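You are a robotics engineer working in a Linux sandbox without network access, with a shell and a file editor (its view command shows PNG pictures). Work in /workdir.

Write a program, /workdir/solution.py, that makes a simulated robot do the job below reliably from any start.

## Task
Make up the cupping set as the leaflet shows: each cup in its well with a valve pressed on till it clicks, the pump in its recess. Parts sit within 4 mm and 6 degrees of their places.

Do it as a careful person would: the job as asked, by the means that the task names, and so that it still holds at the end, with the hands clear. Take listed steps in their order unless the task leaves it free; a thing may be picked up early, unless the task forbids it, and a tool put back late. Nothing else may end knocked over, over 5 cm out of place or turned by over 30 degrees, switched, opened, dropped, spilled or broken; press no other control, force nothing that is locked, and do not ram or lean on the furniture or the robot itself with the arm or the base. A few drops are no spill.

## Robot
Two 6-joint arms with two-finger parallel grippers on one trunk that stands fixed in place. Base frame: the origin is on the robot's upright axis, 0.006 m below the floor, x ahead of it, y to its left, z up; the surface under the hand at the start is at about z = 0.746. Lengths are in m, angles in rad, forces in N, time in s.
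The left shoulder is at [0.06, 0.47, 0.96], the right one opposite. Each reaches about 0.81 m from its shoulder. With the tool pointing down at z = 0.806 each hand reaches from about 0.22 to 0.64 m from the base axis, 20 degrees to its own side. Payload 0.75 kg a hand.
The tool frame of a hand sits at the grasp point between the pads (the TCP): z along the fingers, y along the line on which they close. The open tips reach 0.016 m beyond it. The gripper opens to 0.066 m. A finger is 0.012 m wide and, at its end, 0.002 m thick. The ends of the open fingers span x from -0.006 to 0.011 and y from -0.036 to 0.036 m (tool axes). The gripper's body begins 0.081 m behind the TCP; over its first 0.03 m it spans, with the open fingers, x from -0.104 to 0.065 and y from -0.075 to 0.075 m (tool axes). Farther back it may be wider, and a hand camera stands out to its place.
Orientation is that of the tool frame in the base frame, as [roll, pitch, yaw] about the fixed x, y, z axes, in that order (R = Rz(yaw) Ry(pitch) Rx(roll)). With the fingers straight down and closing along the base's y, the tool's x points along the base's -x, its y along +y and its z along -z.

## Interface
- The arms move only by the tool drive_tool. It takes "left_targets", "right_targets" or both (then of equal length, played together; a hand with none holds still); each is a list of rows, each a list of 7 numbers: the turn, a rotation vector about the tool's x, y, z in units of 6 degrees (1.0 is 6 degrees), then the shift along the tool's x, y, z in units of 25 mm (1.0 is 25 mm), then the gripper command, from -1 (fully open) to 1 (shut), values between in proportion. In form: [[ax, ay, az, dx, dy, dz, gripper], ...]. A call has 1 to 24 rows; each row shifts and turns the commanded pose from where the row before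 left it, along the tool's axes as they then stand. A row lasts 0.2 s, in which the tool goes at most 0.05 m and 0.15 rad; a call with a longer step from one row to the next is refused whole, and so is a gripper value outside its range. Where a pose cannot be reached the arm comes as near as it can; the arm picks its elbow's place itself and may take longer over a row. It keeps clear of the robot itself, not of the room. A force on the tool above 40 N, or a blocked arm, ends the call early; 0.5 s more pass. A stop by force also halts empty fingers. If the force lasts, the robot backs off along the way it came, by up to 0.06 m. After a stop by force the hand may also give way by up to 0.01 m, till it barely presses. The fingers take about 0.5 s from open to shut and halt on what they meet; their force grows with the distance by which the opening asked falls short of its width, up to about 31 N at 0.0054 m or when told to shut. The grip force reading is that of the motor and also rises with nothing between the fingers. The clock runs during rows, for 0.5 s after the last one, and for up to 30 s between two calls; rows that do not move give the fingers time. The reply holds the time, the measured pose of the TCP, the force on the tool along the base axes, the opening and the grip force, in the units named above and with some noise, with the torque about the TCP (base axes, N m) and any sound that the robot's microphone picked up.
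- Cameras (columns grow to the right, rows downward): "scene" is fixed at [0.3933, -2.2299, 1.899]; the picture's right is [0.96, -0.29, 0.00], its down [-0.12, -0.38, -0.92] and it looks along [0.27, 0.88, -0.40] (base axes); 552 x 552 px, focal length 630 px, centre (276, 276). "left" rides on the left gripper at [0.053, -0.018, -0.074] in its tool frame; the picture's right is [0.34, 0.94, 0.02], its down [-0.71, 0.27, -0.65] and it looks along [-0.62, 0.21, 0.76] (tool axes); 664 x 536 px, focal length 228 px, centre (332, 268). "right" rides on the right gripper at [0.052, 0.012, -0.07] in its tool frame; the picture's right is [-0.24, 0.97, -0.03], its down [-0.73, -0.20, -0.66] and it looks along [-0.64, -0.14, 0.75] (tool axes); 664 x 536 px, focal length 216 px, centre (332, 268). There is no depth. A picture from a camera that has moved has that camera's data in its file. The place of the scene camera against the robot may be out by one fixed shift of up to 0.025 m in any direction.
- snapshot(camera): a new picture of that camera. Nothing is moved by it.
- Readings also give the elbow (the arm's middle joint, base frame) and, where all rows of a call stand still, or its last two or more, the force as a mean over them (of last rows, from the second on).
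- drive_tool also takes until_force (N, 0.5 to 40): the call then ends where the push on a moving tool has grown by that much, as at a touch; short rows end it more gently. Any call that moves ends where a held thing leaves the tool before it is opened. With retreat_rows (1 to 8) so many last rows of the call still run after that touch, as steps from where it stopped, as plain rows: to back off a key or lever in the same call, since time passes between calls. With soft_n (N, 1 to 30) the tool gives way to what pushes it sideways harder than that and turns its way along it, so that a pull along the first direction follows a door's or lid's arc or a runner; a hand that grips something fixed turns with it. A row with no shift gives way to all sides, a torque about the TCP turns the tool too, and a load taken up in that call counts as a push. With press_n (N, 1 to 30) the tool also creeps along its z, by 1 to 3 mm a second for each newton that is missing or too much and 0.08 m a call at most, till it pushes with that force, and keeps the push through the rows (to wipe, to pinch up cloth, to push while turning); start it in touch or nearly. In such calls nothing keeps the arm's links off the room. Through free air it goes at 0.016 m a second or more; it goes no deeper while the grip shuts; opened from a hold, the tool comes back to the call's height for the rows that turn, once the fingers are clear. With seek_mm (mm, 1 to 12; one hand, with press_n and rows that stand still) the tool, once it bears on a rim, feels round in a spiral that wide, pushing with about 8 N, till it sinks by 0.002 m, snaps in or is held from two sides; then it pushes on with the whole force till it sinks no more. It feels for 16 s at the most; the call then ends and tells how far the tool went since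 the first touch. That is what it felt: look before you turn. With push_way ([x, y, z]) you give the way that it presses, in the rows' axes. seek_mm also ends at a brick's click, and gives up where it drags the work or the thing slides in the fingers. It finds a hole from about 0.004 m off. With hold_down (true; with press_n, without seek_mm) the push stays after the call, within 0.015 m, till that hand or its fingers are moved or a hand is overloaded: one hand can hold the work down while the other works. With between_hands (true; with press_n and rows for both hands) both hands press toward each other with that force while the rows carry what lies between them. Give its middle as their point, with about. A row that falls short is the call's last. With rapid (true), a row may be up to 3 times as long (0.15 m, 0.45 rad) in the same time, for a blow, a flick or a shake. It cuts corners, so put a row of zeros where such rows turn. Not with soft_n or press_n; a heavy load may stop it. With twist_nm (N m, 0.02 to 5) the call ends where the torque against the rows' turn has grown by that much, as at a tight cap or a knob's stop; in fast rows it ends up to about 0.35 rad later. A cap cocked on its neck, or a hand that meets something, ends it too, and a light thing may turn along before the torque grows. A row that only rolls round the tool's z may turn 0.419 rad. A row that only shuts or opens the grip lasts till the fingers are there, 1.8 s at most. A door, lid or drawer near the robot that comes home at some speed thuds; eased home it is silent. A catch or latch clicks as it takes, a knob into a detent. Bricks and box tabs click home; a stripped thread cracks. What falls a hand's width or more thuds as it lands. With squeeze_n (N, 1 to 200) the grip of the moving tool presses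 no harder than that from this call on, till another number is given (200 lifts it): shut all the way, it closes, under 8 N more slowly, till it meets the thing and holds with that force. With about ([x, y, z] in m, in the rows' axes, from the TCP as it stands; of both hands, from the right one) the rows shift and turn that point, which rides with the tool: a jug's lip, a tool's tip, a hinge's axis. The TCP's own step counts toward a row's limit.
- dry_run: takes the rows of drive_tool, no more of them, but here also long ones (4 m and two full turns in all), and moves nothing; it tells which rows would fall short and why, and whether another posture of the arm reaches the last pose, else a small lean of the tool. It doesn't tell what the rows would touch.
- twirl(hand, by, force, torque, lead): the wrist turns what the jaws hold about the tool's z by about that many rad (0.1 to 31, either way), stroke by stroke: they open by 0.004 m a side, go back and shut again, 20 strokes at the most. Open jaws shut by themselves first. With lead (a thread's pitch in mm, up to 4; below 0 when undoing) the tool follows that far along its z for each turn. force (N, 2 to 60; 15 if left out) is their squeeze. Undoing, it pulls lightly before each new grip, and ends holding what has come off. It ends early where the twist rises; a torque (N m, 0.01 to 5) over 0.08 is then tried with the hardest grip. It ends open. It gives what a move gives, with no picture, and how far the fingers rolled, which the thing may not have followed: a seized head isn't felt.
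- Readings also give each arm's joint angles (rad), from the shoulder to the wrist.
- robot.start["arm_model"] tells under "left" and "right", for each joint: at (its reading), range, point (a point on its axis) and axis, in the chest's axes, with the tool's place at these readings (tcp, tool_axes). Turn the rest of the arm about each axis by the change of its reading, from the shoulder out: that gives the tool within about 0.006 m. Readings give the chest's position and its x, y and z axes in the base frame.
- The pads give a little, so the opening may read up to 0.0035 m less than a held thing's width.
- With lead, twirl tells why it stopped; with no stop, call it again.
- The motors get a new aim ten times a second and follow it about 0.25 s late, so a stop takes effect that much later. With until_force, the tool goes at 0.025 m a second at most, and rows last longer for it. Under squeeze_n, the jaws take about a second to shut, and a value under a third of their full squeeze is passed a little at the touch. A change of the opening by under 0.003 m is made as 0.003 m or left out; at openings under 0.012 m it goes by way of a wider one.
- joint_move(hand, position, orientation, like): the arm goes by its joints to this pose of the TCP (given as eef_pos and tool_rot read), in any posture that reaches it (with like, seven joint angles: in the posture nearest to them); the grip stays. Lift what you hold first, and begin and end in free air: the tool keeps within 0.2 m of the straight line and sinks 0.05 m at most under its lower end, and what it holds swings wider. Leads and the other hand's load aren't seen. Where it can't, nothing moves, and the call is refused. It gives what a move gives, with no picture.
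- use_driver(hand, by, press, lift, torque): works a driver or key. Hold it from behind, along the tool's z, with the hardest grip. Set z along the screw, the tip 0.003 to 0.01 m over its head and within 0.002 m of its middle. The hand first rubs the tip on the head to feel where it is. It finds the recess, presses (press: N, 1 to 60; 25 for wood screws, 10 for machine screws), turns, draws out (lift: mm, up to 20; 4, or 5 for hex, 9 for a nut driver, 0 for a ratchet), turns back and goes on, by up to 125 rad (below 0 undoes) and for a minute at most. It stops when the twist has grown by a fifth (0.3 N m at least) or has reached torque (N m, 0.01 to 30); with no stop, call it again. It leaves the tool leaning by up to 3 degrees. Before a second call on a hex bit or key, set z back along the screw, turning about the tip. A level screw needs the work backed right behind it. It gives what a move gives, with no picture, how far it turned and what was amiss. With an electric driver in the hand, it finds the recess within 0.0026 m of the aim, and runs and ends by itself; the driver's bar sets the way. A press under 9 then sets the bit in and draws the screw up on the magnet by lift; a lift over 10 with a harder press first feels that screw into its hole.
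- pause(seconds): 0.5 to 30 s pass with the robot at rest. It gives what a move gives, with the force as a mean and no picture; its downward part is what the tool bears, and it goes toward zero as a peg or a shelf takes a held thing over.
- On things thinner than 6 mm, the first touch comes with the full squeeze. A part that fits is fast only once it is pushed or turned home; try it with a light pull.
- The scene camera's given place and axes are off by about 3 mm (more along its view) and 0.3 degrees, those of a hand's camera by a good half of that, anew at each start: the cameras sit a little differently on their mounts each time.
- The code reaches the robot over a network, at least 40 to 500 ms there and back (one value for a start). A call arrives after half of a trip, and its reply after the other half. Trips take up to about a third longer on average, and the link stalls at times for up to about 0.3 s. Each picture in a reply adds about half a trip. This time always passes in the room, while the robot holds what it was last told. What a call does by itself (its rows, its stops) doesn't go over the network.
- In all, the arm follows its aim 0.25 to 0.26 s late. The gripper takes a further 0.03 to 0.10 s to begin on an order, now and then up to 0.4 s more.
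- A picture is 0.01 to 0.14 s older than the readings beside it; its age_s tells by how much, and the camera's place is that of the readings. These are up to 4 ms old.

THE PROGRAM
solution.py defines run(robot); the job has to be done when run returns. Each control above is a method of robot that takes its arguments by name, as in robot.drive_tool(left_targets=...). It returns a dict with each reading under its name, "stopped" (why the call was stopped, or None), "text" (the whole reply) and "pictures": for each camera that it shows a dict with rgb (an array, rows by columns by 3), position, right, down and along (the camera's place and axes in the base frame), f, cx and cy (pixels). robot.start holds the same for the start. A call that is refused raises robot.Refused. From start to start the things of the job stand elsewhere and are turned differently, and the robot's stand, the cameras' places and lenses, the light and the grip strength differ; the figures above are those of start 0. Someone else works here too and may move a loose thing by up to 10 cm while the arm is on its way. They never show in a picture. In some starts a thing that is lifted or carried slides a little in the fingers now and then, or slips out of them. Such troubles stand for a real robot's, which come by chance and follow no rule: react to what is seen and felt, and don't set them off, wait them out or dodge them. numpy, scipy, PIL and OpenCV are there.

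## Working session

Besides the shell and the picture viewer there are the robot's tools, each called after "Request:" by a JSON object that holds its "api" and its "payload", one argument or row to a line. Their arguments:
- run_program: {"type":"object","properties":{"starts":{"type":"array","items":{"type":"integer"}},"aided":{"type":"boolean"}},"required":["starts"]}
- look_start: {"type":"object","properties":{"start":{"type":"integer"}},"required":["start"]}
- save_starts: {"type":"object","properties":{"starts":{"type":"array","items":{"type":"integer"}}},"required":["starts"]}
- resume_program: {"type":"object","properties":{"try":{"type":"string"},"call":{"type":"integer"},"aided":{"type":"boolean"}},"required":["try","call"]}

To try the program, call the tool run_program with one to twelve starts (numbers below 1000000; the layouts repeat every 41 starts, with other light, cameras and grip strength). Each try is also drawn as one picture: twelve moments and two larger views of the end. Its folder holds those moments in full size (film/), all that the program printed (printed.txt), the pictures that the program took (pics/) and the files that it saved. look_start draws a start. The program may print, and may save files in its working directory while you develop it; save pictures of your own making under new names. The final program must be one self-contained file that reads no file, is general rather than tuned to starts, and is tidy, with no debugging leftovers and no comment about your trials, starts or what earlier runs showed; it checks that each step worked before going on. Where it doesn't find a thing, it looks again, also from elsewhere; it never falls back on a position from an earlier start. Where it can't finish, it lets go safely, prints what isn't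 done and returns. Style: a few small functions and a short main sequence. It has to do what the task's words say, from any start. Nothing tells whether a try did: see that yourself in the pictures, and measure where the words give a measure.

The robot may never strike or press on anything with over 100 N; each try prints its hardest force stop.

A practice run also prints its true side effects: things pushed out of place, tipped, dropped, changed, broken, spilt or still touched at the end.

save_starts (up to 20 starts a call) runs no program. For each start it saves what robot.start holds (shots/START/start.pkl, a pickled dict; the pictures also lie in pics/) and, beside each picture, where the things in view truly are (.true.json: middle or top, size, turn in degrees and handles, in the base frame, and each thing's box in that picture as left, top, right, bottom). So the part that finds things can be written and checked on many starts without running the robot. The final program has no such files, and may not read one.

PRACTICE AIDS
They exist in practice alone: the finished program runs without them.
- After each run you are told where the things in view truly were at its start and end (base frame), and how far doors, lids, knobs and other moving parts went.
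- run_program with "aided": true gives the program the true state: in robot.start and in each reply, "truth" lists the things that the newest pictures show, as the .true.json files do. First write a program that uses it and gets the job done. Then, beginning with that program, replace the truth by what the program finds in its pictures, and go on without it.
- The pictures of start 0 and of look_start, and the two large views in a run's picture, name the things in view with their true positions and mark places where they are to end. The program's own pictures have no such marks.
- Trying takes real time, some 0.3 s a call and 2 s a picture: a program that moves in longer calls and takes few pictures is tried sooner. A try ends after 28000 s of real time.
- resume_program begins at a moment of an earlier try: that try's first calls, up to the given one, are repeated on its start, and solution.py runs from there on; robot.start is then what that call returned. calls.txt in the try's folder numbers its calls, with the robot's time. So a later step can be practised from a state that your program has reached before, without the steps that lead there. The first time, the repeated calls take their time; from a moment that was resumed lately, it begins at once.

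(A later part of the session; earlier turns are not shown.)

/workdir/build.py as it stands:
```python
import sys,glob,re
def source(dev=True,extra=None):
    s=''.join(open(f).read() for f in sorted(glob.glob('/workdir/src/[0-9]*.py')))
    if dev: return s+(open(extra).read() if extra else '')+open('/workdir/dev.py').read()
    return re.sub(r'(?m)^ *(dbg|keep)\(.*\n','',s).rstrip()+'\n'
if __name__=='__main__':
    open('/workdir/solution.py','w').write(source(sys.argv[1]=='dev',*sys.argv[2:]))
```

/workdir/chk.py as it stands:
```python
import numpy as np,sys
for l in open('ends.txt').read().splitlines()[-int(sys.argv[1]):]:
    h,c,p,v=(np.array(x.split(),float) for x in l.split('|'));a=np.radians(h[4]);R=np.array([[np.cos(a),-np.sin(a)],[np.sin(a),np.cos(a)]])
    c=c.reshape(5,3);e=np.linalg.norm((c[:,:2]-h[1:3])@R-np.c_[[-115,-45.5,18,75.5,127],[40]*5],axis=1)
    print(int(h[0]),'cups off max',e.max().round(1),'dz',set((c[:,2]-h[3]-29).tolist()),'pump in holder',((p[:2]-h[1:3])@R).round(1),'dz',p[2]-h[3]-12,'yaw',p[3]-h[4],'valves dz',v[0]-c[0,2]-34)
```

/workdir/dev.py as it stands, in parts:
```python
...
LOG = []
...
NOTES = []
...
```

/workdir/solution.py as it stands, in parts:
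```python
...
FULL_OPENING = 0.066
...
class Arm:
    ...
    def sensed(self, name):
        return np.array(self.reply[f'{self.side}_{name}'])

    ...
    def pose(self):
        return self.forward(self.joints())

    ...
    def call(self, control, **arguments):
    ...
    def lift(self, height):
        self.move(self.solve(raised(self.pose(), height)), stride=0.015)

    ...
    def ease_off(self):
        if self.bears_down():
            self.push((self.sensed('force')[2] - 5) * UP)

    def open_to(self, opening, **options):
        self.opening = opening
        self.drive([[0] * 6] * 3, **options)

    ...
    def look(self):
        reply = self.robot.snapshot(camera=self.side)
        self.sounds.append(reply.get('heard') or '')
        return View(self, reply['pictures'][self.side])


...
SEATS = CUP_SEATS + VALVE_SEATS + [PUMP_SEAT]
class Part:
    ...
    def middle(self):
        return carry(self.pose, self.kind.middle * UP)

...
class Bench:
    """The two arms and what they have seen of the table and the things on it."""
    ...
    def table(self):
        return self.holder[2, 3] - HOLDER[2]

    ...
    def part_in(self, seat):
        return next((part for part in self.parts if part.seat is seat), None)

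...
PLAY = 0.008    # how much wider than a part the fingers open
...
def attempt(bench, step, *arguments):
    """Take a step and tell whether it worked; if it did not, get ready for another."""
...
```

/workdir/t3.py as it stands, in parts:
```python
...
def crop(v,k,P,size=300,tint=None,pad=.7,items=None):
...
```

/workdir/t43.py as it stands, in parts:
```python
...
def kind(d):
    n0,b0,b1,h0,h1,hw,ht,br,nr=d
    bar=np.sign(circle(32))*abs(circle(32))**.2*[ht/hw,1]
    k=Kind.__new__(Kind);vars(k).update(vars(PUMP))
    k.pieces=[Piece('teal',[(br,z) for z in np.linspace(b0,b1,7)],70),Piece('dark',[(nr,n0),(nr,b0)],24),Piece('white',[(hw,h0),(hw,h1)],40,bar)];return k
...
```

Request:
{"api": "run_program", "payload": {
  "starts": [2055,2056,2057,2058,2059,2060,2061,2062]
}}

```text
start 2055: the program ran to its end; ended at 1677 s after 745 calls; force stops 0; side effects: none; picture: runs/047_start2055/film.png
truly, at the start (base frame, m): cupping holder middle [0.425, -0.058, 0.757], turned -101.0 degrees; broad vacuum cup middle [0.495, 0.201, 0.787], turned -101.0 degrees; large vacuum cup middle [0.428, 0.267, 0.787], turned -110.0 degrees; medium vacuum cup middle [0.472, 0.31, 0.787], turned 37.0 degrees; small vacuum cup middle [0.399, 0.188, 0.787], turned -110.0 degrees; slim vacuum cup middle [0.425, 0.334, 0.787], turned -111.0 degrees; hand pump middle [0.42, -0.382, 0.77], turned 95.0 degrees; red valve middle [0.408, -0.25, 0.755], turned 98.0 degrees; red valve middle [0.337, -0.451, 0.764], turned 14.0 degrees; red valve middle [0.292, -0.446, 0.764], turned -26.0 degrees; red valve middle [0.284, -0.393, 0.757], turned 108.0 degrees; red valve middle [0.293, -0.518, 0.755], turned -77.0 degrees; valve board middle [0.372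, -0.379, 0.751], turned -102.0 degrees; vacuum cup board middle [0.47, 0.25, 0.751], turned -110.0 degrees; cupping set leaflet middle [0.694, -0.14, 0.879], turned -91.0 degrees
truly, at the end (base frame, m): cupping holder middle [0.424, -0.055, 0.757], turned -102.0 degrees; broad vacuum cup middle [0.488, 0.049, 0.786], turned -114.0 degrees; large vacuum cup middle [0.473, -0.02, 0.786], turned -160.0 degrees; medium vacuum cup middle [0.46, -0.08, 0.786], turned -123.0 degrees; small vacuum cup middle [0.449, -0.137, 0.786], turned -124.0 degrees; slim vacuum cup middle [0.436, -0.189, 0.786], turned -177.0 degrees; hand pump middle [0.382, -0.046, 0.769], turned -102.0 degrees; red valve middle [0.449, -0.137, 0.82], turned 165.0 degrees; red valve middle [0.473, -0.02, 0.82], turned 114.0 degrees; red valve middle [0.46, -0.08, 0.82], turned 176.0 degrees; red valve middle [0.436, -0.189, 0.82], turned -174.0 degrees; red valve middle [0.488, 0.049, 0.82], turned 24.0 degrees; valve board middle [0.372, -0.379, 0.751], turned -102.0 degrees; vacuum cup board middle [0.47, 0.25, 0.751], turned -110.0 degrees
Setback: the small cup is not where it was expected.
Setback: the small cup is not where it was expected.
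The set is made up.

start 2056: the program ran to its end; ended at 1345 s after 653 calls; force stops 0; side effects: none; picture: runs/047_start2056/film.png
truly, at the start (base frame, m): cupping holder middle [0.494, -0.194, 0.751], turned -100.0 degrees; broad vacuum cup middle [0.486, 0.161, 0.781], turned 120.0 degrees; large vacuum cup middle [0.57, 0.085, 0.781], turned -30.0 degrees; medium vacuum cup middle [0.587, 0.161, 0.781], turned 112.0 degrees; small vacuum cup middle [0.552, 0.028, 0.781], turned -146.0 degrees; slim vacuum cup middle [0.483, 0.24, 0.781], turned 43.0 degrees; hand pump middle [0.433, -0.472, 0.764], turned 83.0 degrees; red valve middle [0.357, -0.388, 0.76], turned 85.0 degrees; red valve middle [0.353, -0.436, 0.76], turned 85.0 degrees; red valve middle [0.312, -0.465, 0.749], turned -100.0 degrees; red valve middle [0.335, -0.506, 0.76], turned -38.0 degrees; red valve middle [0.403, -0.621, 0.749], turned -9.0 degrees; valve board middle [0.397, -0.487, 0.745], turned -95.0 degrees; vacuum cup board middle [0.53, 0.129, 0.745], turned -108.0 degrees
truly, at the end (base frame, m): cupping holder middle [0.493, -0.194, 0.751], turned -100.0 degrees; broad vacuum cup middle [0.552, -0.088, 0.78], turned 82.0 degrees; large vacuum cup middle [0.54, -0.157, 0.78], turned -72.0 degrees; medium vacuum cup middle [0.531, -0.218, 0.78], turned 58.0 degrees; small vacuum cup middle [0.519, -0.275, 0.78], turned -66.0 degrees; slim vacuum cup middle [0.51, -0.327, 0.78], turned -22.0 degrees; hand pump middle [0.45, -0.188, 0.763], turned -100.0 degrees; red valve middle [0.552, -0.088, 0.814], turned -42.0 degrees; red valve middle [0.54, -0.157, 0.814], turned 108.0 degrees; red valve middle [0.531, -0.218, 0.814], turned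 -3.0 degrees; red valve middle [0.51, -0.327, 0.814], turned -179.0 degrees; valve board middle [0.397, -0.487, 0.745], turned -95.0 degrees
The set is made up.

start 2057: the program ran to its end; ended at 1453 s after 721 calls; force stops 1, the hardest at 43 N; side effects: none; picture: runs/047_start2057/film.png
truly, at the start (base frame, m): cupping holder middle [0.527, 0.001, 0.748], turned -91.0 degrees; broad vacuum cup middle [0.554, 0.295, 0.778], turned 133.0 degrees; large vacuum cup middle [0.514, 0.367, 0.778], turned 70.0 degrees; medium vacuum cup middle [0.447, 0.37, 0.778], turned 48.0 degrees; small vacuum cup middle [0.563, 0.215, 0.778], turned -8.0 degrees; slim vacuum cup middle [0.444, 0.424, 0.778], turned 108.0 degrees; hand pump middle [0.521, -0.329, 0.761], turned 77.0 degrees; red valve middle [0.399, -0.341, 0.745], turned -88.0 degrees; red valve middle [0.534, -0.443, 0.745], turned 10.0 degrees; red valve middle [0.542, -0.209, 0.754], turned 14.0 degrees; red valve middle [0.477, -0.374, 0.754], turned 145.0 degrees; red valve middle [0.439, -0.403, 0.754], turned -130.0 degrees; valve board middle [0.497, -0.313, 0.741], turned -90.0 degrees; vacuum cup board middle [0.517, 0.322, 0.741], turned -88.0 degrees
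truly, at the end (base frame, m): cupping holder middle [0.53, 0.002, 0.748], turned -91.0 degrees; broad vacuum cup middle [0.571, 0.115, 0.777], turned 121.0 degrees; large vacuum cup middle [0.57, 0.046, 0.777], turned -173.0 degrees; medium vacuum cup middle [0.569, -0.016, 0.777], turned 9.0 degrees; small vacuum cup middle [0.568, -0.073, 0.777], turned -56.0 degrees; slim vacuum cup middle [0.566, -0.127, 0.777], turned 27.0 degrees; hand pump middle [0.485, 0.003, 0.76], turned -91.0 degrees; red valve middle [0.568, -0.073, 0.811], turned -124.0 degrees; red valve middle [0.571, 0.115, 0.811], turned 160.0 degrees; red valve middle [0.566, -0.127, 0.811], turned -163.0 degrees; red valve middle [0.569, -0.016, 0.811], turned -152.0 degrees; red valve middle [0.57, 0.046, 0.811], turned 137.0 degrees; valve board middle [0.497, -0.314, 0.741], turned -90.0 degrees; vacuum cup board middle [0.517, 0.322, 0.741], turned -88.0 degrees
Setback: stopped in row 2 (left hand): the force on the tool passed its limit at 43 N (the readings are from after the stop); the commanded pose is now the measured one.
The set is made up.

start 2058: the program ran to its end; ended at 3049 s after 1301 calls; force stops 0; side effects: none; picture: runs/047_start2058/film.png
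truly, at the start (base frame, m): cupping holder middle [0.406, -0.156, 0.743], turned -99.0 degrees; broad vacuum cup middle [0.463, 0.127, 0.773], turned -90.0 degrees; large vacuum cup middle [0.389, 0.159, 0.773], turned -94.0 degrees; medium vacuum cup middle [0.453, 0.221, 0.773], turned 117.0 degrees; small vacuum cup middle [0.382, 0.075, 0.773], turned -94.0 degrees; slim vacuum cup middle [0.369, 0.248, 0.773], turned 94.0 degrees; hand pump middle [0.38, -0.474, 0.756], turned 85.0 degrees; red valve middle [0.307, -0.36, 0.752], turned 80.0 degrees; red valve middle [0.299, -0.407, 0.752], turned 80.0 degrees; red valve middle [0.265, -0.493, 0.75], turned -82.0 degrees; red valve middle [0.369, -0.601, 0.743], turned -124.0 degrees; red valve middle [0.272, -0.596, 0.741], turned -106.0 degrees; valve board middle [0.337, -0.463, 0.737], turned -100.0 degrees; vacuum cup board middle [0.433, 0.153, 0.737], turned -94.0 degrees; cupping set leaflet middle [0.689, -0.241, 0.865], turned -104.0 degrees
truly, at the end (base frame, m): cupping holder middle [0.407, -0.156, 0.743], turned -99.0 degrees; broad vacuum cup middle [0.465, -0.047, 0.772], turned -21.0 degrees; large vacuum cup middle [0.452, -0.116, 0.772], turned 44.0 degrees; medium vacuum cup middle [0.445, -0.179, 0.772], turned 53.0 degrees; small vacuum cup middle [0.434, -0.235, 0.772], turned -141.0 degrees; slim vacuum cup middle [0.428, -0.287, 0.772], turned 32.0 degrees; hand pump middle [0.362, -0.15, 0.755], turned -99.0 degrees; red valve middle [0.452, -0.116, 0.806], turned 97.0 degrees; red valve middle [0.445, -0.179, 0.806], turned 103.0 degrees; red valve middle [0.428, -0.287, 0.806], turned -140.0 degrees; red valve middle [0.465, -0.047, 0.806], turned 174.0 degrees; red valve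 middle [0.434, -0.235, 0.806], turned -95.0 degrees; valve board middle [0.337, -0.463, 0.737], turned -100.0 degrees
Setback: the broad cup is not where it was expected.
Setback: the broad cup slipped out of the fingers.
Setback: the broad cup slipped out of the fingers.
Setback: the broad cup is not where it was expected.
Setback: the broad cup is not where it was expected.
Setback: the broad cup is not where it was expected.
Setback: the broad cup is not where it was expected.
Setback: the broad cup is not where it was expected.
Setback: the valve has swung too far in the fingers.
Setback: the broad cup is not where it was expected.
Setback: the broad cup is not where it was expected.
Setback: the broad cup has swung too far in the fingers.
Setback: the broad cup is not where it was expected.
Setback: the broad cup is not where it was expected.
Setback: the broad cup is not where it was expected.
Setback: the broad cup is not where it was expected.
Setback: the broad cup is not where it was expected.
Setback: the broad cup is not where it was expected.
Setback: the broad cup is not where it was expected.
The set is made up.

start 2059: the program ran to its end; ended at 1154 s after 600 calls; force stops 0; side effects: none; picture: runs/047_start2059/film.png
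truly, at the start (base frame, m): cupping holder middle [0.412, -0.049, 0.752], turned -84.0 degrees; broad vacuum cup middle [0.377, 0.248, 0.782], turned 14.0 degrees; large vacuum cup middle [0.304, 0.263, 0.782], turned -83.0 degrees; medium vacuum cup middle [0.389, 0.336, 0.782], turned -139.0 degrees; small vacuum cup middle [0.427, 0.168, 0.782], turned 115.0 degrees; slim vacuum cup middle [0.269, 0.352, 0.782], turned -132.0 degrees; hand pump middle [0.438, -0.352, 0.765], turned 94.0 degrees; red valve middle [0.417, -0.241, 0.759], turned 125.0 degrees; red valve middle [0.384, -0.453, 0.759], turned 170.0 degrees; red valve middle [0.391, -0.363, 0.761], turned -62.0 degrees; red valve middle [0.401, -0.395, 0.761], turned 106.0 degrees; red valve middle [0.454, -0.521, 0.749], turned 46.0 degrees; valve board middle [0.422, -0.359, 0.746], turned -83.0 degrees; cupping set leaflet middle [0.701, -0.148, 0.874], turned -72.0 degrees; vacuum cup board middle [0.349, 0.267, 0.746], turned -83.0 degrees
truly, at the end (base frame, m): cupping holder middle [0.416, -0.048, 0.752], turned -84.0 degrees; broad vacuum cup middle [0.443, 0.071, 0.781], turned 0.0 degrees; large vacuum cup middle [0.451, 0.001, 0.781], turned -107.0 degrees; medium vacuum cup middle [0.459, -0.063, 0.781], turned -39.0 degrees; small vacuum cup middle [0.465, -0.118, 0.781], turned 55.0 degrees; slim vacuum cup middle [0.469, -0.17, 0.781], turned 121.0 degrees; hand pump middle [0.371, -0.053, 0.764], turned -84.0 degrees; red valve middle [0.443, 0.071, 0.815], turned -123.0 degrees; red valve middle [0.465, -0.118, 0.815], turned -129.0 degrees; red valve middle [0.451, 0.001, 0.815], turned 14.0 degrees; red valve middle [0.469, -0.17, 0.815], turned 122.0 degrees; red valve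 middle [0.459, -0.063, 0.815], turned -12.0 degrees; valve board middle [0.422, -0.359, 0.746], turned -84.0 degrees; vacuum cup board middle [0.349, 0.267, 0.746], turned -83.0 degrees
Setback: the valve is not where it was expected.
The set is made up.

start 2060: the program ran to its end; ended at 1378 s after 641 calls; force stops 0; side effects: none; picture: runs/047_start2060/film.png
truly, at the start (base frame, m): cupping holder middle [0.549, -0.066, 0.749], turned -93.0 degrees; broad vacuum cup middle [0.589, 0.201, 0.779], turned 17.0 degrees; large vacuum cup middle [0.502, 0.254, 0.779], turned -91.0 degrees; medium vacuum cup middle [0.599, 0.284, 0.779], turned 108.0 degrees; small vacuum cup middle [0.478, 0.354, 0.779], turned 170.0 degrees; slim vacuum cup middle [0.534, 0.331, 0.779], turned -119.0 degrees; hand pump middle [0.541, -0.393, 0.762], turned 90.0 degrees; red valve middle [0.42, -0.467, 0.746], turned -178.0 degrees; red valve middle [0.468, -0.329, 0.758], turned 87.0 degrees; red valve middle [0.481, -0.435, 0.755], turned -19.0 degrees; red valve middle [0.541, -0.234, 0.746], turned -85.0 degrees; red valve middle [0.575, -0.518, 0.746], turned 175.0 degrees; valve board middle [0.514, -0.379, 0.742], turned -93.0 degrees
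truly, at the end (base frame, m): cupping holder middle [0.549, -0.066, 0.749], turned -93.0 degrees; broad vacuum cup middle [0.594, 0.047, 0.778], turned -14.0 degrees; large vacuum cup middle [0.589, -0.022, 0.778], turned -110.0 degrees; medium vacuum cup middle [0.588, -0.085, 0.778], turned 62.0 degrees; small vacuum cup middle [0.586, -0.144, 0.778], turned 105.0 degrees; slim vacuum cup middle [0.583, -0.195, 0.778], turned 178.0 degrees; hand pump middle [0.504, -0.065, 0.761], turned -92.0 degrees; red valve middle [0.586, -0.144, 0.812], turned -161.0 degrees; red valve middle [0.589, -0.022, 0.812], turned 109.0 degrees; red valve middle [0.588, -0.085, 0.812], turned -128.0 degrees; red valve middle [0.583, -0.195, 0.812], turned 128.0 degrees; valve board middle [0.514, -0.379, 0.742], turned -93.0 degrees; vacuum cup board middle [0.547, 0.251, 0.742], turned -91.0 degrees
Setback: the valve is not where it was expected.
The set is made up.

start 2061: the program ran to its end; ended at 1471 s after 592 calls; force stops 0; side effects: none; picture: runs/047_start2061/film.png
truly, at the start (base frame, m): cupping holder middle [0.461, 0.048, 0.761], turned -89.0 degrees; broad vacuum cup middle [0.464, 0.296, 0.791], turned -43.0 degrees; large vacuum cup middle [0.378, 0.356, 0.791], turned -86.0 degrees; medium vacuum cup middle [0.456, 0.391, 0.791], turned 5.0 degrees; small vacuum cup middle [0.36, 0.468, 0.791], turned -79.0 degrees; slim vacuum cup middle [0.372, 0.419, 0.791], turned -113.0 degrees; hand pump middle [0.519, -0.252, 0.774], turned -105.0 degrees; red valve middle [0.407, -0.183, 0.77], turned 95.0 degrees; red valve middle [0.468, -0.291, 0.767], turned -6.0 degrees; red valve middle [0.403, -0.389, 0.767], turned -139.0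 degrees; red valve middle [0.423, -0.31, 0.767], turned -138.0 degrees; red valve middle [0.463, -0.414, 0.758], turned 28.0 degrees; valve board middle [0.463, -0.274, 0.754], turned -85.0 degrees; vacuum cup board middle [0.423, 0.358, 0.754], turned -86.0 degrees
truly, at the end (base frame, m): cupping holder middle [0.461, 0.048, 0.761], turned -89.0 degrees; broad vacuum cup middle [0.499, 0.165, 0.79], turned -54.0 degrees; large vacuum cup middle [0.502, 0.095, 0.79], turned -105.0 degrees; medium vacuum cup middle [0.503, 0.031, 0.79], turned -33.0 degrees; small vacuum cup middle [0.504, -0.026, 0.79], turned 33.0 degrees; slim vacuum cup middle [0.505, -0.078, 0.79], turned 179.0 degrees; hand pump middle [0.417, 0.047, 0.773], turned -89.0 degrees; red valve middle [0.505, -0.078, 0.824], turned 96.0 degrees; red valve middle [0.499, 0.165, 0.824], turned 97.0 degrees; red valve middle [0.502, 0.095, 0.824], turned 131.0 degrees; red valve middle [0.503, 0.031, 0.824], turned 125.0 degrees; red valve middle [0.504, -0.026, 0.824], turned 65.0 degrees; vacuum cup board middle [0.423, 0.358, 0.754], turned -86.0 degrees; valve board middle [0.463, -0.274, 0.754], turned -85.0 degrees
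Setback: the pump is not in place.
The set is made up.

start 2062: the program ran to its end; ended at 1295 s after 579 calls; force stops 0; side effects: none; picture: runs/047_start2062/film.png
truly, at the start (base frame, m): cupping holder middle [0.506, 0.072, 0.758], turned -89.0 degrees; broad vacuum cup middle [0.501, 0.363, 0.788], turned -31.0 degrees; large vacuum cup middle [0.446, 0.42, 0.788], turned -83.0 degrees; medium vacuum cup middle [0.507, 0.451, 0.788], turned -156.0 degrees; small vacuum cup middle [0.522, 0.272, 0.788], turned 179.0 degrees; slim vacuum cup middle [0.423, 0.481, 0.788], turned -33.0 degrees; hand pump middle [0.513, -0.244, 0.771], turned -80.0 degrees; red valve middle [0.445, -0.144, 0.767], turned 92.0 degrees; red valve middle [0.446, -0.192, 0.767], turned 92.0 degrees; red valve middle [0.551, -0.346, 0.764], turned 54.0 degrees; red valve middle [0.555, -0.123, 0.764], turned -170.0 degrees; red valve middle [0.502, -0.382, 0.755], turned -84.0 degrees; valve board middle [0.496, -0.238, 0.751], turned -88.0 degrees; vacuum cup board middle [0.475, 0.386, 0.751], turned -88.0 degrees
truly, at the end (base frame, m): cupping holder middle [0.506, 0.072, 0.758], turned -89.0 degrees; broad vacuum cup middle [0.546, 0.188, 0.787], turned -46.0 degrees; large vacuum cup middle [0.545, 0.119, 0.787], turned -112.0 degrees; medium vacuum cup middle [0.546, 0.055, 0.787], turned 146.0 degrees; small vacuum cup middle [0.547, -0.003, 0.787], turned -83.0 degrees; slim vacuum cup middle [0.547, -0.055, 0.787], turned -110.0 degrees; hand pump middle [0.463, 0.071, 0.77], turned -90.0 degrees; red valve middle [0.547, -0.003, 0.821], turned -32.0 degrees; red valve middle [0.547, -0.055, 0.821], turned 77.0 degrees; red valve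 middle [0.546, 0.188, 0.821], turned 141.0 degrees; red valve middle [0.545, 0.119, 0.821], turned 103.0 degrees; red valve middle [0.546, 0.055, 0.821], turned -71.0 degrees; vacuum cup board middle [0.476, 0.386, 0.751], turned -88.0 degrees; valve board middle [0.494, -0.236, 0.751], turned -88.0 degrees
The set is made up.
```

```bash
cd /workdir && cat >> ends.txt <<'E'
2055 424 -55 757 -102 | 488 49 786 473 -20 786 460 -80 786 449 -137 786 436 -189 786 | 382 -46 769 -102 | 820
2056 493 -194 751 -100 | 552 -88 780 540 -157 780 531 -218 780 519 -275 780 510 -327 780 | 450 -188 763 -100 | 814
2057 530 2 748 -91 | 571 115 777 570 46 777 569 -16 777 568 -73 777 566 -127 777 | 485 3 760 -91 | 811
2058 407 -156 743 -99 | 465 -47 772 452 -116 772 445 -179 772 434 -235 772 428 -287 772 | 362 -150 755 -99 | 806
2059 416 -48 752 -84 | 443 71 781 451 1 781 459 -63 781 465 -118 781 469 -170 781 | 371 -53 764 -84 | 815
2060 549 -66 749 -93 | 594 47 778 589 -22 778 588 -85 778 586 -144 778 583 -195 778 | 504 -65 761 -92 | 812
2061 461 48 761 -89 | 499 165 790 502 95 790 503 31 790 504 -26 790 505 -78 790 | 417 47 773 -89 | 824
2062 506 72 758 -89 | 546 188 787 545 119 787 546 55 787 547 -3 787 547 -55 787 | 463 71 770 -90 | 821
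E
python3 chk.py 8 | cut -c1-100
cat > cm.py <<'E'
# cm.py RUN lo hi [step cols width]: montage of the pictures taken in these calls, labelled by call
from PIL import Image,ImageDraw
import glob,sys,os
def pics(run):
    C=[l.split() for l in open(f'runs/{run}/calls.txt')]
    S=[int(c[0]) for c in C if c[3]=='snapshot']
    F=sorted([f for f in glob.glob(f'runs/{run}/pics/*.png') if not os.path.basename(f).startswith('000')],key=lambda f:int(os.path.basename(f).split('_')[0]))
    assert len(S)==len(F),(len(S),len(F))
    return dict(zip(S,F))
if __name__=='__main__':
    P=pics(sys.argv[1]);a=list(map(int,sys.argv[2:]));lo,hi,st,cols,w=a+[1,8,248][len(a)-2:];h=w*536//664
    C=[c for c in P if lo<=c<=hi][::st]
    M=Image.new('RGB',(w*cols,h*-(-len(C)//cols)))
    for k,c in enumerate(C):
        im=Image.open(P[c]).convert('RGB').resize((w,h));ImageDraw.Draw(im).text((3,3),f'{c} {P[c][-9:-4].strip("_")}',fill=(255,0,0));M.paste(im,(k%cols*w,k//cols*h))
    M.save('/tmp/m.png');print(len(C),M.size)
E
for s in 2057 2058; do grep joint_move runs/047_start$s/calls.txt | cut -d' ' -f1 | tr '\n' ' '; echo; done
```

```text
2055 cups off max 1.6 dz {0.0} pump in holder [ -0.1 -43. ] dz 0.0 yaw 0.0 valves dz 0.0
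2056 cups off max 1.9 dz {0.0} pump in holder [  1.6 -43.4] dz 0.0 yaw 0.0 valves dz 0.0
2057 cups off max 2.2 dz {0.0} pump in holder [ -0.2 -45. ] dz 0.0 yaw 0.0 valves dz 0.0
2058 cups off max 2.1 dz {0.0} pump in holder [  1.1 -45.4] dz 0.0 yaw 0.0 valves dz 0.0
2059 cups off max 1.9 dz {0.0} pump in holder [  0.3 -45.3] dz 0.0 yaw 0.0 valves dz 0.0
2060 cups off max 2.4 dz {0.0} pump in holder [  1.4 -45. ] dz 0.0 yaw 1.0 valves dz 0.0
2061 cups off max 2.0 dz {0.0} pump in holder [  0.2 -44. ] dz 0.0 yaw 0.0 valves dz 0.0
2062 cups off max 2.0 dz {0.0} pump in holder [  0.2 -43. ] dz 0.0 yaw -1.0 valves dz 0.0
1 2 552 554 
1 2 54 56 84 86 310 312 352 354 387 389 423 425 464 466 506 508 658 661 795 797 829 831 887 889 907 909 954 956 989 991 1026 1028 1068 1071 1121 1123 1157 1159 
```

```bash
cd /workdir && python3 cm.py 047_start2058 268 425 1 10 200
```

```text
34 (2000, 644)
```

View /tmp/m.png

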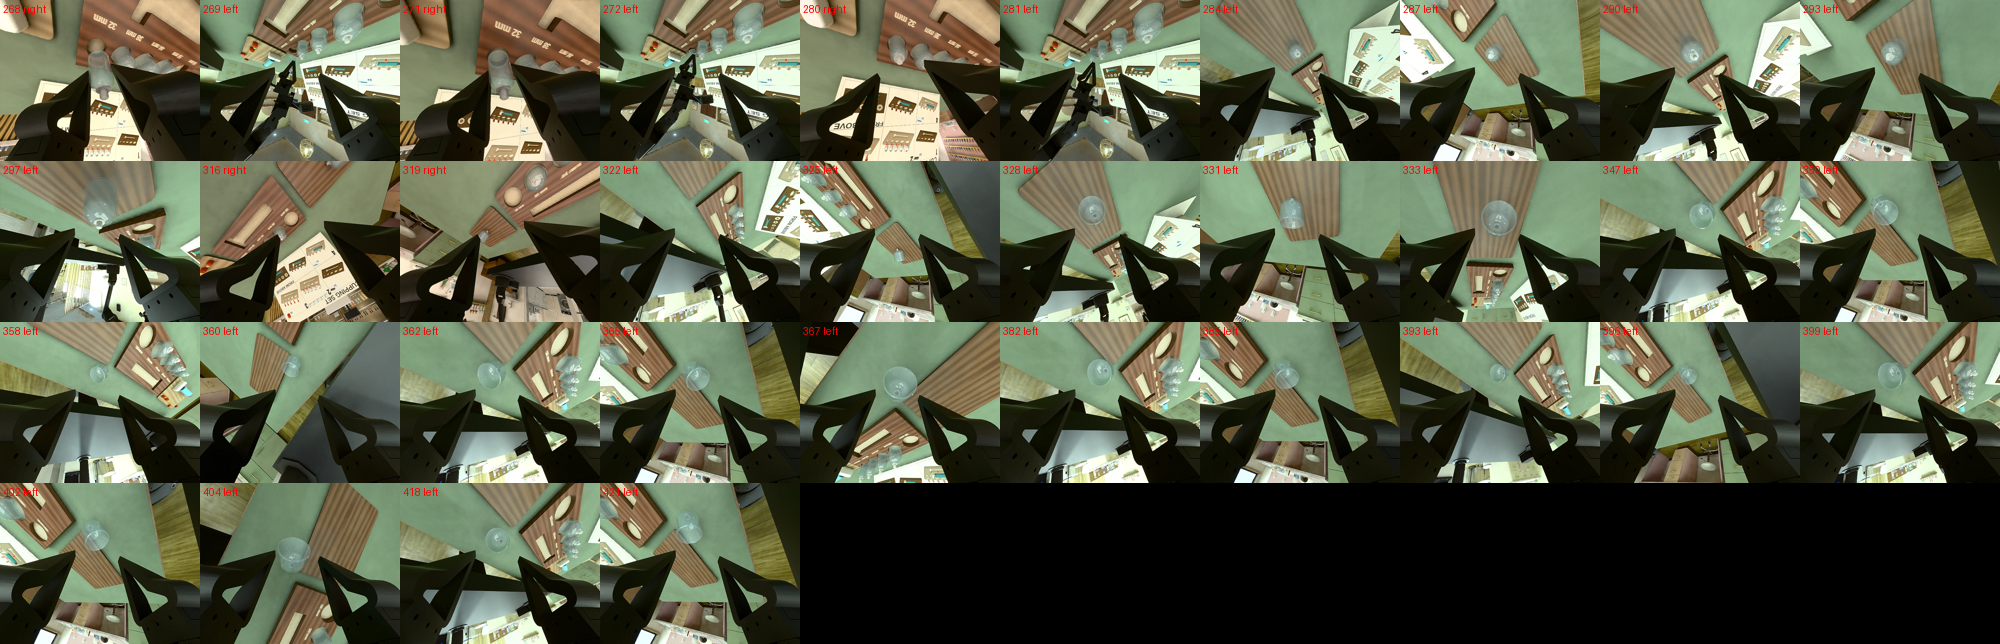

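```bash
cd /workdir && sed -n '/^class Kind/,/^def valve_kind/p' solution.py; cat > crop.py <<'E'
# crop.py RUN call...: middle crops
import sys
from cm import pics
from PIL import Image,ImageDraw
P=pics(sys.argv[1]);C=[c for c in map(int,sys.argv[2:]) if c in P];w=200;cols=10
M=Image.new('RGB',(w*cols,w*-(-len(C)//cols)))
for k,c in enumerate(C):
    im=Image.open(P[c]).convert('RGB').crop((210,85,410,285));ImageDraw.Draw(im).text((3,3),f'{c} {P[c][-9:-4].strip("_")}',fill=(255,0,0));M.paste(im,(k%cols*w,k//cols*w))
M.save('/tmp/m.png');print(len(C))
E
python3 crop.py 047_start2058 328 331 347 350 382 385 418 421 $(seq 458 463) $(seq 500 505) $(seq 789 794) $(seq 823 828) $(seq 845 906) $(seq 948 953) $(seq 983 988) $(seq 1020 1025) $(seq 1062 1067) $(seq 1151 1156) $(seq 1180 1235)
```

```text
class Kind:
    """A kind of part: its pieces, the tool poses that grip it, and the turns about its axis that leave it alike."""

    def __init__(self, name, pieces, radius, heights, bite, squeeze, rolls=(0,), symmetry=36):
        self.name, self.pieces, self.squeeze = name, pieces, squeeze
        self.skin = np.vstack([piece.points[::4] for piece in pieces])
        self.radius, self.middle, self.height = radius / 1000, pieces[0].ends.mean(), self.skin[:, 2].max()
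        self.pinch = FINGERTIP - bite / 1000 * UP
        self.spins = turn('z', np.arange(symmetry) * 2 * np.pi / symmetry)
        lean, roll, height = grid(np.radians(np.arange(-161, 162, 7)), np.radians(rolls), heights).T
        self.grips = turn('z', roll) @ shift(z=height / 1000) @ turn('y', np.pi - lean) @ shift(*-self.pinch)
        self.widths = np.full(len(lean), 2 * self.radius)
        in_the_way = self.gaps(carry(self.grips, HAND_BODY)).min(1) < 0.004
        self.drawbacks = np.where(in_the_way, np.inf, abs(height - np.mean(heights)) / 30)
        self.seating_drawbacks = np.cos(lean) ** 2 if symmetry == 2 else 0.5 * (lean - 0.4) ** 2

    def add_grip(self, height, attitude, bite, width, drawback=1.5):
        """Add a makeshift grip (sizes in mm), only good for moving a part to where its sides can be got at."""
        self.grips = np.r_[self.grips, [shift(z=height / 1000) @ attitude @ shift(*bite / 1000 * UP - FINGERTIP)]]
        self.widths, self.drawbacks = np.r_[self.widths, width / 1000], np.r_[self.drawbacks, drawback]
        self.seating_drawbacks = np.r_[self.seating_drawbacks, np.inf]

    def gaps(self, points):
        return np.min([piece.gaps(points) for piece in self.pieces], 0)

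    def outline(self, view, pose):
        """The pieces' outlines, without the stretches that other pieces hide."""
        eye = carry(inverse(pose), view.pose[:3, 3])[2]
        shapes = [(piece, abs(np.clip(eye, *piece.ends) - eye), *piece.silhouette(view, pose)) for piece in self.pieces]
        outline = []
        for piece, behind, points, normals, _ in shapes:
            pixels, shown = view.project(points).tolist(), points[:, 2] > view.lowest
            for other, other_behind, _, _, corners in shapes:
                if other is not piece and (other_behind < behind or other.tint == piece.tint):
                    shown &= [cv2.pointPolygonTest(corners, pixel, True) < -0.5 for pixel in pixels]
            outline.append((points[shown], normals[shown], piece.tint))
        return outline


def cup_kind(name, rim):
    wall, arc = rim - 2, np.linspace(0, np.pi / 2, 6)
    dome = np.c_[8 + (wall - 8) * np.cos(arc), 37 + 16 * np.sin(arc)]
    pieces = [Piece('clear', [(wall, 0), *dome], 60), Piece('clear', [(rim, 0.3), (rim, 3)], 40),
              Piece('white', [(8, 51.5), (8, 54.6)], 16), Piece('white', [(4.5, 54.6), (4.5, 63), (3.9, 63.8)], 24)]
    cup = Kind(f'{name} cup', pieces, rim, heights=[30], bite=10, squeeze=14)
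    for lean in np.radians(np.arange(-45, 46, 15)):
        cup.add_grip(60.5, turn('y', np.pi - lean), 3, 9)    # by its stem
    for lean in np.radians(np.r_[-165:-59:15, 60:166:15]):
        cup.add_grip(16, turn('y', np.pi - lean), 4, 2 * rim)    # near its rim, with the tips
    return cup


def valve_kind():
49
```

View /tmp/m.png

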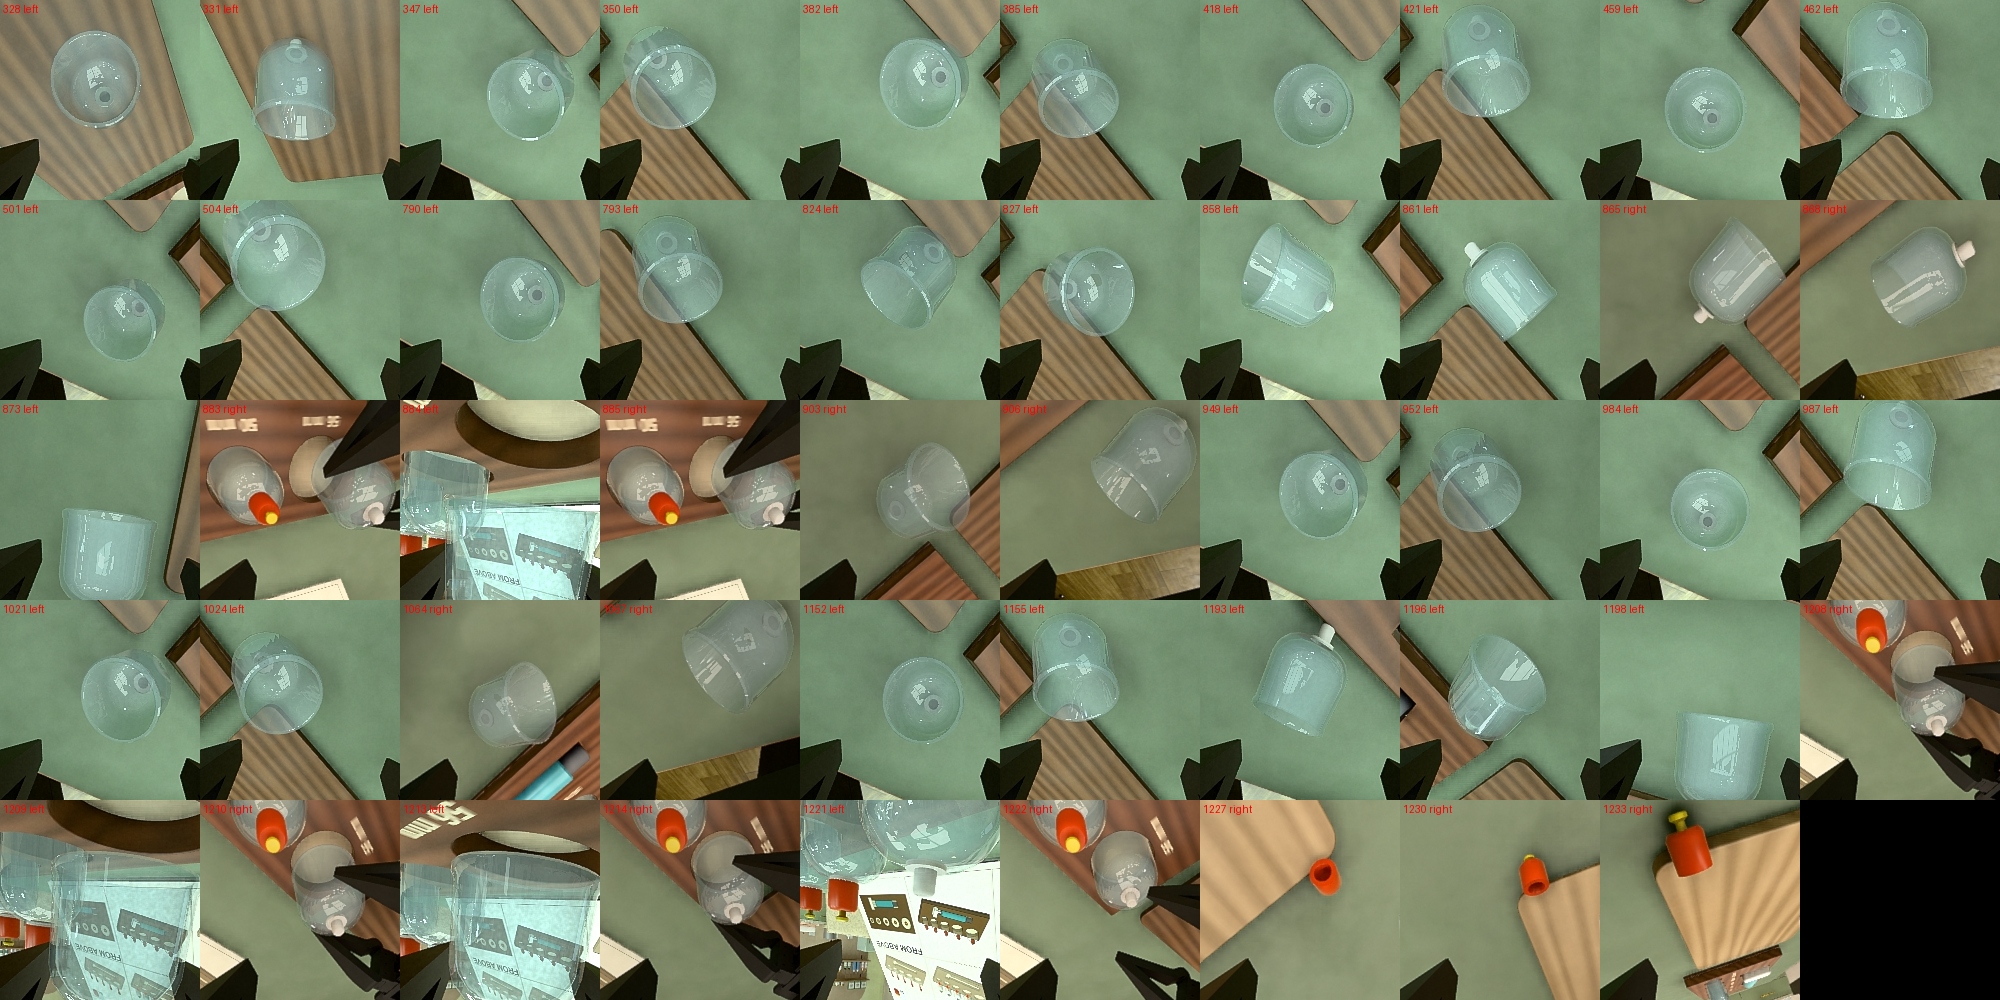

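```bash
cd /workdir && sed -n '/^    def place/,/^def finger_points/p' solution.py | head -90; sed -n '/^HAND_BODY/,/^def hand_points/p' solution.py; cat > probe.py <<'E'

def show(arm, tag):
    arm.look()
    T = [t for t in LOG[-1][2].get('truth') or [] if t['name'].startswith('broad')]
    print('  ', tag, [(np.round(np.array(t['centre']) * 1000).tolist(), t['tilt']) for t in T], (arm.pose()[:3, 3] * 1000).round(1), arm.sensed('force'), arm.sensed('opening'))
def release(arm):
    part, arm.part = arm.part, None
    part.pose = arm.pose() @ arm.hold
    show(arm, f'believed {np.degrees(np.arccos(part.pose[2, 2])):.0f} z {part.middle()[2] * 1000:.1f}')
    arm.ease_off()
    arm.open_to(float(arm.sensed('opening')) + PLAY + 0.003)
    show(arm, 'opened')
    arm.lift(0.035 + part.kind.radius)
    show(arm, 'lifted')
    arm.opening = FULL_OPENING
_pick = pick
def pick(bench, plan, views):
    print('pick: believed tilt', round(np.degrees(np.arccos(plan.part.pose[2, 2]))), NOTES[-1][:120], 'table', round(bench.table() * 1000, 1))
    show(plan.arm, 'before')
    _pick(bench, plan, views)
    show(plan.arm, 'picked')
def run(robot):
    bench = Bench(robot)
    attempt(bench, survey)
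    for _ in range(4):
        if not bench.part_in(SEATS[0]): attempt(bench, advance, SEATS[0])
E
python3 build.py dev probe.py
```

```text
    def place(self, goal, hold=np.eye(4), any_spin=False, tries=2, stride=0.01, free=True):
        """Bring a frame held in the tool to the goal, correcting by the readings; gives what it is still off."""
        for _ in range(tries):
            self.move(self.solve(goal, hold=hold, any_spin=any_spin), stride=stride, free=free)
            off = (self.pose() @ hold - goal)[:3, 3]
            if length(off * [1, 1, 0.5]) < 0.0012 or self.bears_down():
                break
        return off

    def lift(self, height):
        self.move(self.solve(raised(self.pose(), height)), stride=0.015)

    def push(self, force):
        """Add to the push of the tool (N, base axes) by loading each joint with its share."""
        _, jacobian = slope(lambda q: carry(self.forward(q), FINGERTIP - 0.005 * UP), self.joints())
        start, self.command = self.command, self.command + jacobian.T @ force / STIFFNESS
        self.drive(self.rows(start, self.command, 0.01))

    def ease_off(self):
        if self.bears_down():
            self.push((self.sensed('force')[2] - 5) * UP)

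    def open_to(self, opening, **options):
        self.opening = opening
        self.drive([[0] * 6] * 3, **options)

    def jump(self, q):
        """Go to joint readings by an absolute move, after which the commanded pose is known."""
        pose = self.forward(q)
        self.call(self.robot.joint_move, hand=self.side, position=pose[:3, 3].tolist(),
                  orientation=Rotation.from_matrix(pose[:3, :3]).as_euler('xyz').tolist(),
                  like=np.insert(self.sign * q, 2, 0).tolist())
        self.command = q

    def look(self):
        reply = self.robot.snapshot(camera=self.side)
        self.sounds.append(reply.get('heard') or '')
        return View(self, reply['pictures'][self.side])


# A finger's cross-sections in the tool frame: z, least and greatest x, inner and outer y beyond half the opening.
FINGER = np.array([[15.5, -1, 8.5, 0, 2], [7, -4, 11, 0.5, 4], [-40, -21, 25, 4, 16], [-52, -26, 32, 5, 21],
                   [-66, -26, 32, 5, 25]]) / 1000
FINGERTIP = np.array([0.0037, 0, 0.0155])


def finger_points(opening, heights):
HAND_BODY = np.vstack([box_points((-0.033, -0.075, -0.11), (0.033, 0.075, -0.075)),       # rail
                       box_points((-0.045, -0.04, -0.2), (0.045, 0.04, -0.12), 0.04),     # motor
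                       box_points((-0.105, -0.026, -0.13), (-0.045, 0.026, -0.081)),      # bracket
                       box_points((0.04, -0.033, -0.11), (0.068, 0.033, -0.068))])        # camera


def hand_points(opening):
```

Request:
{"api": "resume_program", "payload": {
  "try": "047_start2058",
  "call": 313,
  "aided": true
}}

```text
start 2058: the program ran to its end; ended at 720 s after 0 calls; force stops 0; side effects: none; picture: runs/048_start2058/film.png
truly, at the start (base frame, m): cupping holder middle [0.406, -0.156, 0.743], turned -99.0 degrees; broad vacuum cup middle [0.463, 0.127, 0.773], turned -90.0 degrees; large vacuum cup middle [0.389, 0.159, 0.773], turned -94.0 degrees; medium vacuum cup middle [0.453, 0.221, 0.773], turned 117.0 degrees; small vacuum cup middle [0.382, 0.075, 0.773], turned -94.0 degrees; slim vacuum cup middle [0.369, 0.248, 0.773], turned 94.0 degrees; hand pump middle [0.38, -0.474, 0.756], turned 85.0 degrees; red valve middle [0.307, -0.36, 0.752], turned 80.0 degrees; red valve middle [0.299, -0.407, 0.752], turned 80.0 degrees; red valve middle [0.265, -0.493, 0.75], turned -82.0 degrees; red valve middle [0.369, -0.601, 0.743], turned -124.0 degrees; red valve middle [0.272, -0.596, 0.741], turned -106.0 degrees; valve board middle [0.337, -0.463, 0.737], turned -100.0 degrees; vacuum cup board middle [0.433, 0.153, 0.737], turned -94.0 degrees; cupping set leaflet middle [0.689, -0.241, 0.865], turned -104.0 degrees
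truly, at the end (base frame, m): cupping holder middle [0.407, -0.156, 0.743], turned -99.0 degrees; broad vacuum cup middle [0.453, 0.168, 0.768], turned 68.0 degrees; large vacuum cup middle [0.453, -0.117, 0.772], turned 44.0 degrees; medium vacuum cup middle [0.444, -0.179, 0.772], turned 53.0 degrees; small vacuum cup middle [0.434, -0.236, 0.772], turned -141.0 degrees; slim vacuum cup middle [0.428, -0.287, 0.772], turned 33.0 degrees; hand pump middle [0.38, -0.474, 0.756], turned 85.0 degrees; red valve middle [0.307, -0.36, 0.752], turned 80.0 degrees; red valve middle [0.299, -0.407, 0.752], turned 80.0 degrees; red valve middle [0.265, -0.493, 0.75], turned -82.0 degrees; red valve middle [0.369, -0.601, 0.743], turned -124.0 degrees; red valve middle [0.272, -0.596, 0.741], turned -106.0 degrees; vacuum cup board middle [0.433, 0.153, 0.737], turned -94.0 degrees; valve board middle [0.337, -0.463, 0.737], turned -100.0 degrees; cupping set leaflet middle [0.689, -0.241, 0.865], turned -104.0 degrees
Traceback (most recent call last):
  File "solution.py", line 1702, in run
    _run(Recorder(robot))
    ~~~~^^^^^^^^^^^^^^^^^
  File "solution.py", line 1660, in run
    bench = Bench(robot)
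  File "solution.py", line 879, in __init__
    self.arms = [Arm(robot, side, self.sounds) for side in ('left', 'right')]
                 ~~~^^^^^^^^^^^^^^^^^^^^^^^^^^
  File "solution.py", line 133, in __init__
    self.given_mount = inverse(self.given_pose()) @ camera_pose(robot.start['pictures'][side])
                                                                ~~~~~~~~~~~~~~~~~~~~~~~^^^^^^
KeyError: 'left'

cpu 0 calls 1
```

```bash
cd /workdir && python3 - <<'E'
s=open('probe.py').read()
s=s.replace("    bench = Bench(robot)\n","    robot.start['pictures'] = {s: robot.snapshot(camera=s)['pictures'][s] for s in ('left', 'right')}\n    bench = Bench(robot)\n")
open('probe.py','w').write(s)
E
python3 build.py dev probe.py
```

```text
(no output)
```

Request:
{"api": "resume_program", "payload": {
  "try": "047_start2058",
  "call": 313,
  "aided": true
}}

```text
start 2058: the program ran to its end; ended at 1379 s after 178 calls; force stops 0; side effects: none; picture: runs/049_start2058/film.png
truly, at the start (base frame, m): cupping holder middle [0.406, -0.156, 0.743], turned -99.0 degrees; broad vacuum cup middle [0.463, 0.127, 0.773], turned -90.0 degrees; large vacuum cup middle [0.389, 0.159, 0.773], turned -94.0 degrees; medium vacuum cup middle [0.453, 0.221, 0.773], turned 117.0 degrees; small vacuum cup middle [0.382, 0.075, 0.773], turned -94.0 degrees; slim vacuum cup middle [0.369, 0.248, 0.773], turned 94.0 degrees; hand pump middle [0.38, -0.474, 0.756], turned 85.0 degrees; red valve middle [0.307, -0.36, 0.752], turned 80.0 degrees; red valve middle [0.299, -0.407, 0.752], turned 80.0 degrees; red valve middle [0.265, -0.493, 0.75], turned -82.0 degrees; red valve middle [0.369, -0.601, 0.743], turned -124.0 degrees; red valve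 middle [0.272, -0.596, 0.741], turned -106.0 degrees; valve board middle [0.337, -0.463, 0.737], turned -100.0 degrees; vacuum cup board middle [0.433, 0.153, 0.737], turned -94.0 degrees; cupping set leaflet middle [0.689, -0.241, 0.865], turned -104.0 degrees
truly, at the end (base frame, m): cupping holder middle [0.407, -0.156, 0.743], turned -99.0 degrees; broad vacuum cup middle [0.316, 0.098, 0.759], turned 101.0 degrees; large vacuum cup middle [0.453, -0.117, 0.772], turned 44.0 degrees; medium vacuum cup middle [0.444, -0.179, 0.772], turned 53.0 degrees; small vacuum cup middle [0.434, -0.236, 0.772], turned -141.0 degrees; slim vacuum cup middle [0.428, -0.287, 0.772], turned 33.0 degrees; hand pump middle [0.38, -0.474, 0.756], turned 85.0 degrees; red valve middle [0.307, -0.36, 0.752], turned 80.0 degrees; red valve middle [0.299, -0.407, 0.752], turned 80.0 degrees; red valve middle [0.265, -0.493, 0.75], turned -82.0 degrees; red valve middle [0.369, -0.601, 0.743], turned -124.0 degrees; red valve middle [0.272, -0.596, 0.741], turned -106.0 degrees; vacuum cup board middle [0.433, 0.153, 0.737], turned -94.0 degrees; valve board middle [0.337, -0.463, 0.737], turned -100.0 degrees
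pick: believed tilt 138 [108] PLAN the broad cup 2.15 left relay 0.056 tilts [-33, 18] [453.2 160.4 775.3] [302.9 80.3 768.8] table 733.7
   before [([453.0, 168.0, 768.0], 140)] [420.6 189.  860.4] [ 2.1 -2.  -2.1] 0.0661
   picked [([453.0, 168.0, 813.0], 139)] [454.2 160.3 817.6] [-0.4 -0.8 -2. ] 0.0531
   believed 90 z 762.6 [([303.0, 84.0, 762.0], 91)] [303.6  81.  768.7] [-1.1  1.7  0.8] 0.0531
   opened [([303.0, 58.0, 759.0], 140)] [303.8  80.5 768.9] [-1.4  1.5  2. ] 0.0641
   lifted [([309.0, 60.0, 759.0], 140)] [303.9  81.8 832. ] [ 0.3 -0.6 -3.4] 0.0641
Setback: the broad cup is not where it was expected.
pick: believed tilt 141 [148] PLAN the broad cup 2.55 left relay 0.056 tilts [-8, 43] [310.8 54.8 765.5] [305.2 117.9 769.2] table 733.7
   before [([309.0, 60.0, 759.0], 140)] [284.   92.  854.9] [ 1.3 -2.4 -1.2] 0.0641
   picked [([309.0, 59.0, 808.0], 138)] [311.9  54.3 815.2] [ 0.3 -0.6 -2.7] 0.0528
   believed 90 z 763.8 [([305.0, 117.0, 764.0], 90)] [305.9 117.  770.4] [-0.4  1.8  1.3] 0.0528
   opened [([316.0, 98.0, 759.0], 140)] [306.2 116.6 770.7] [-1.2  0.7  2.7] 0.0638
   lifted [([316.0, 98.0, 759.0], 140)] [306.4 118.2 833.8] [ 1.9 -2.3 -2.5] 0.0638
Setback: the broad cup is not where it was expected.
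cpu 282 calls 179
```

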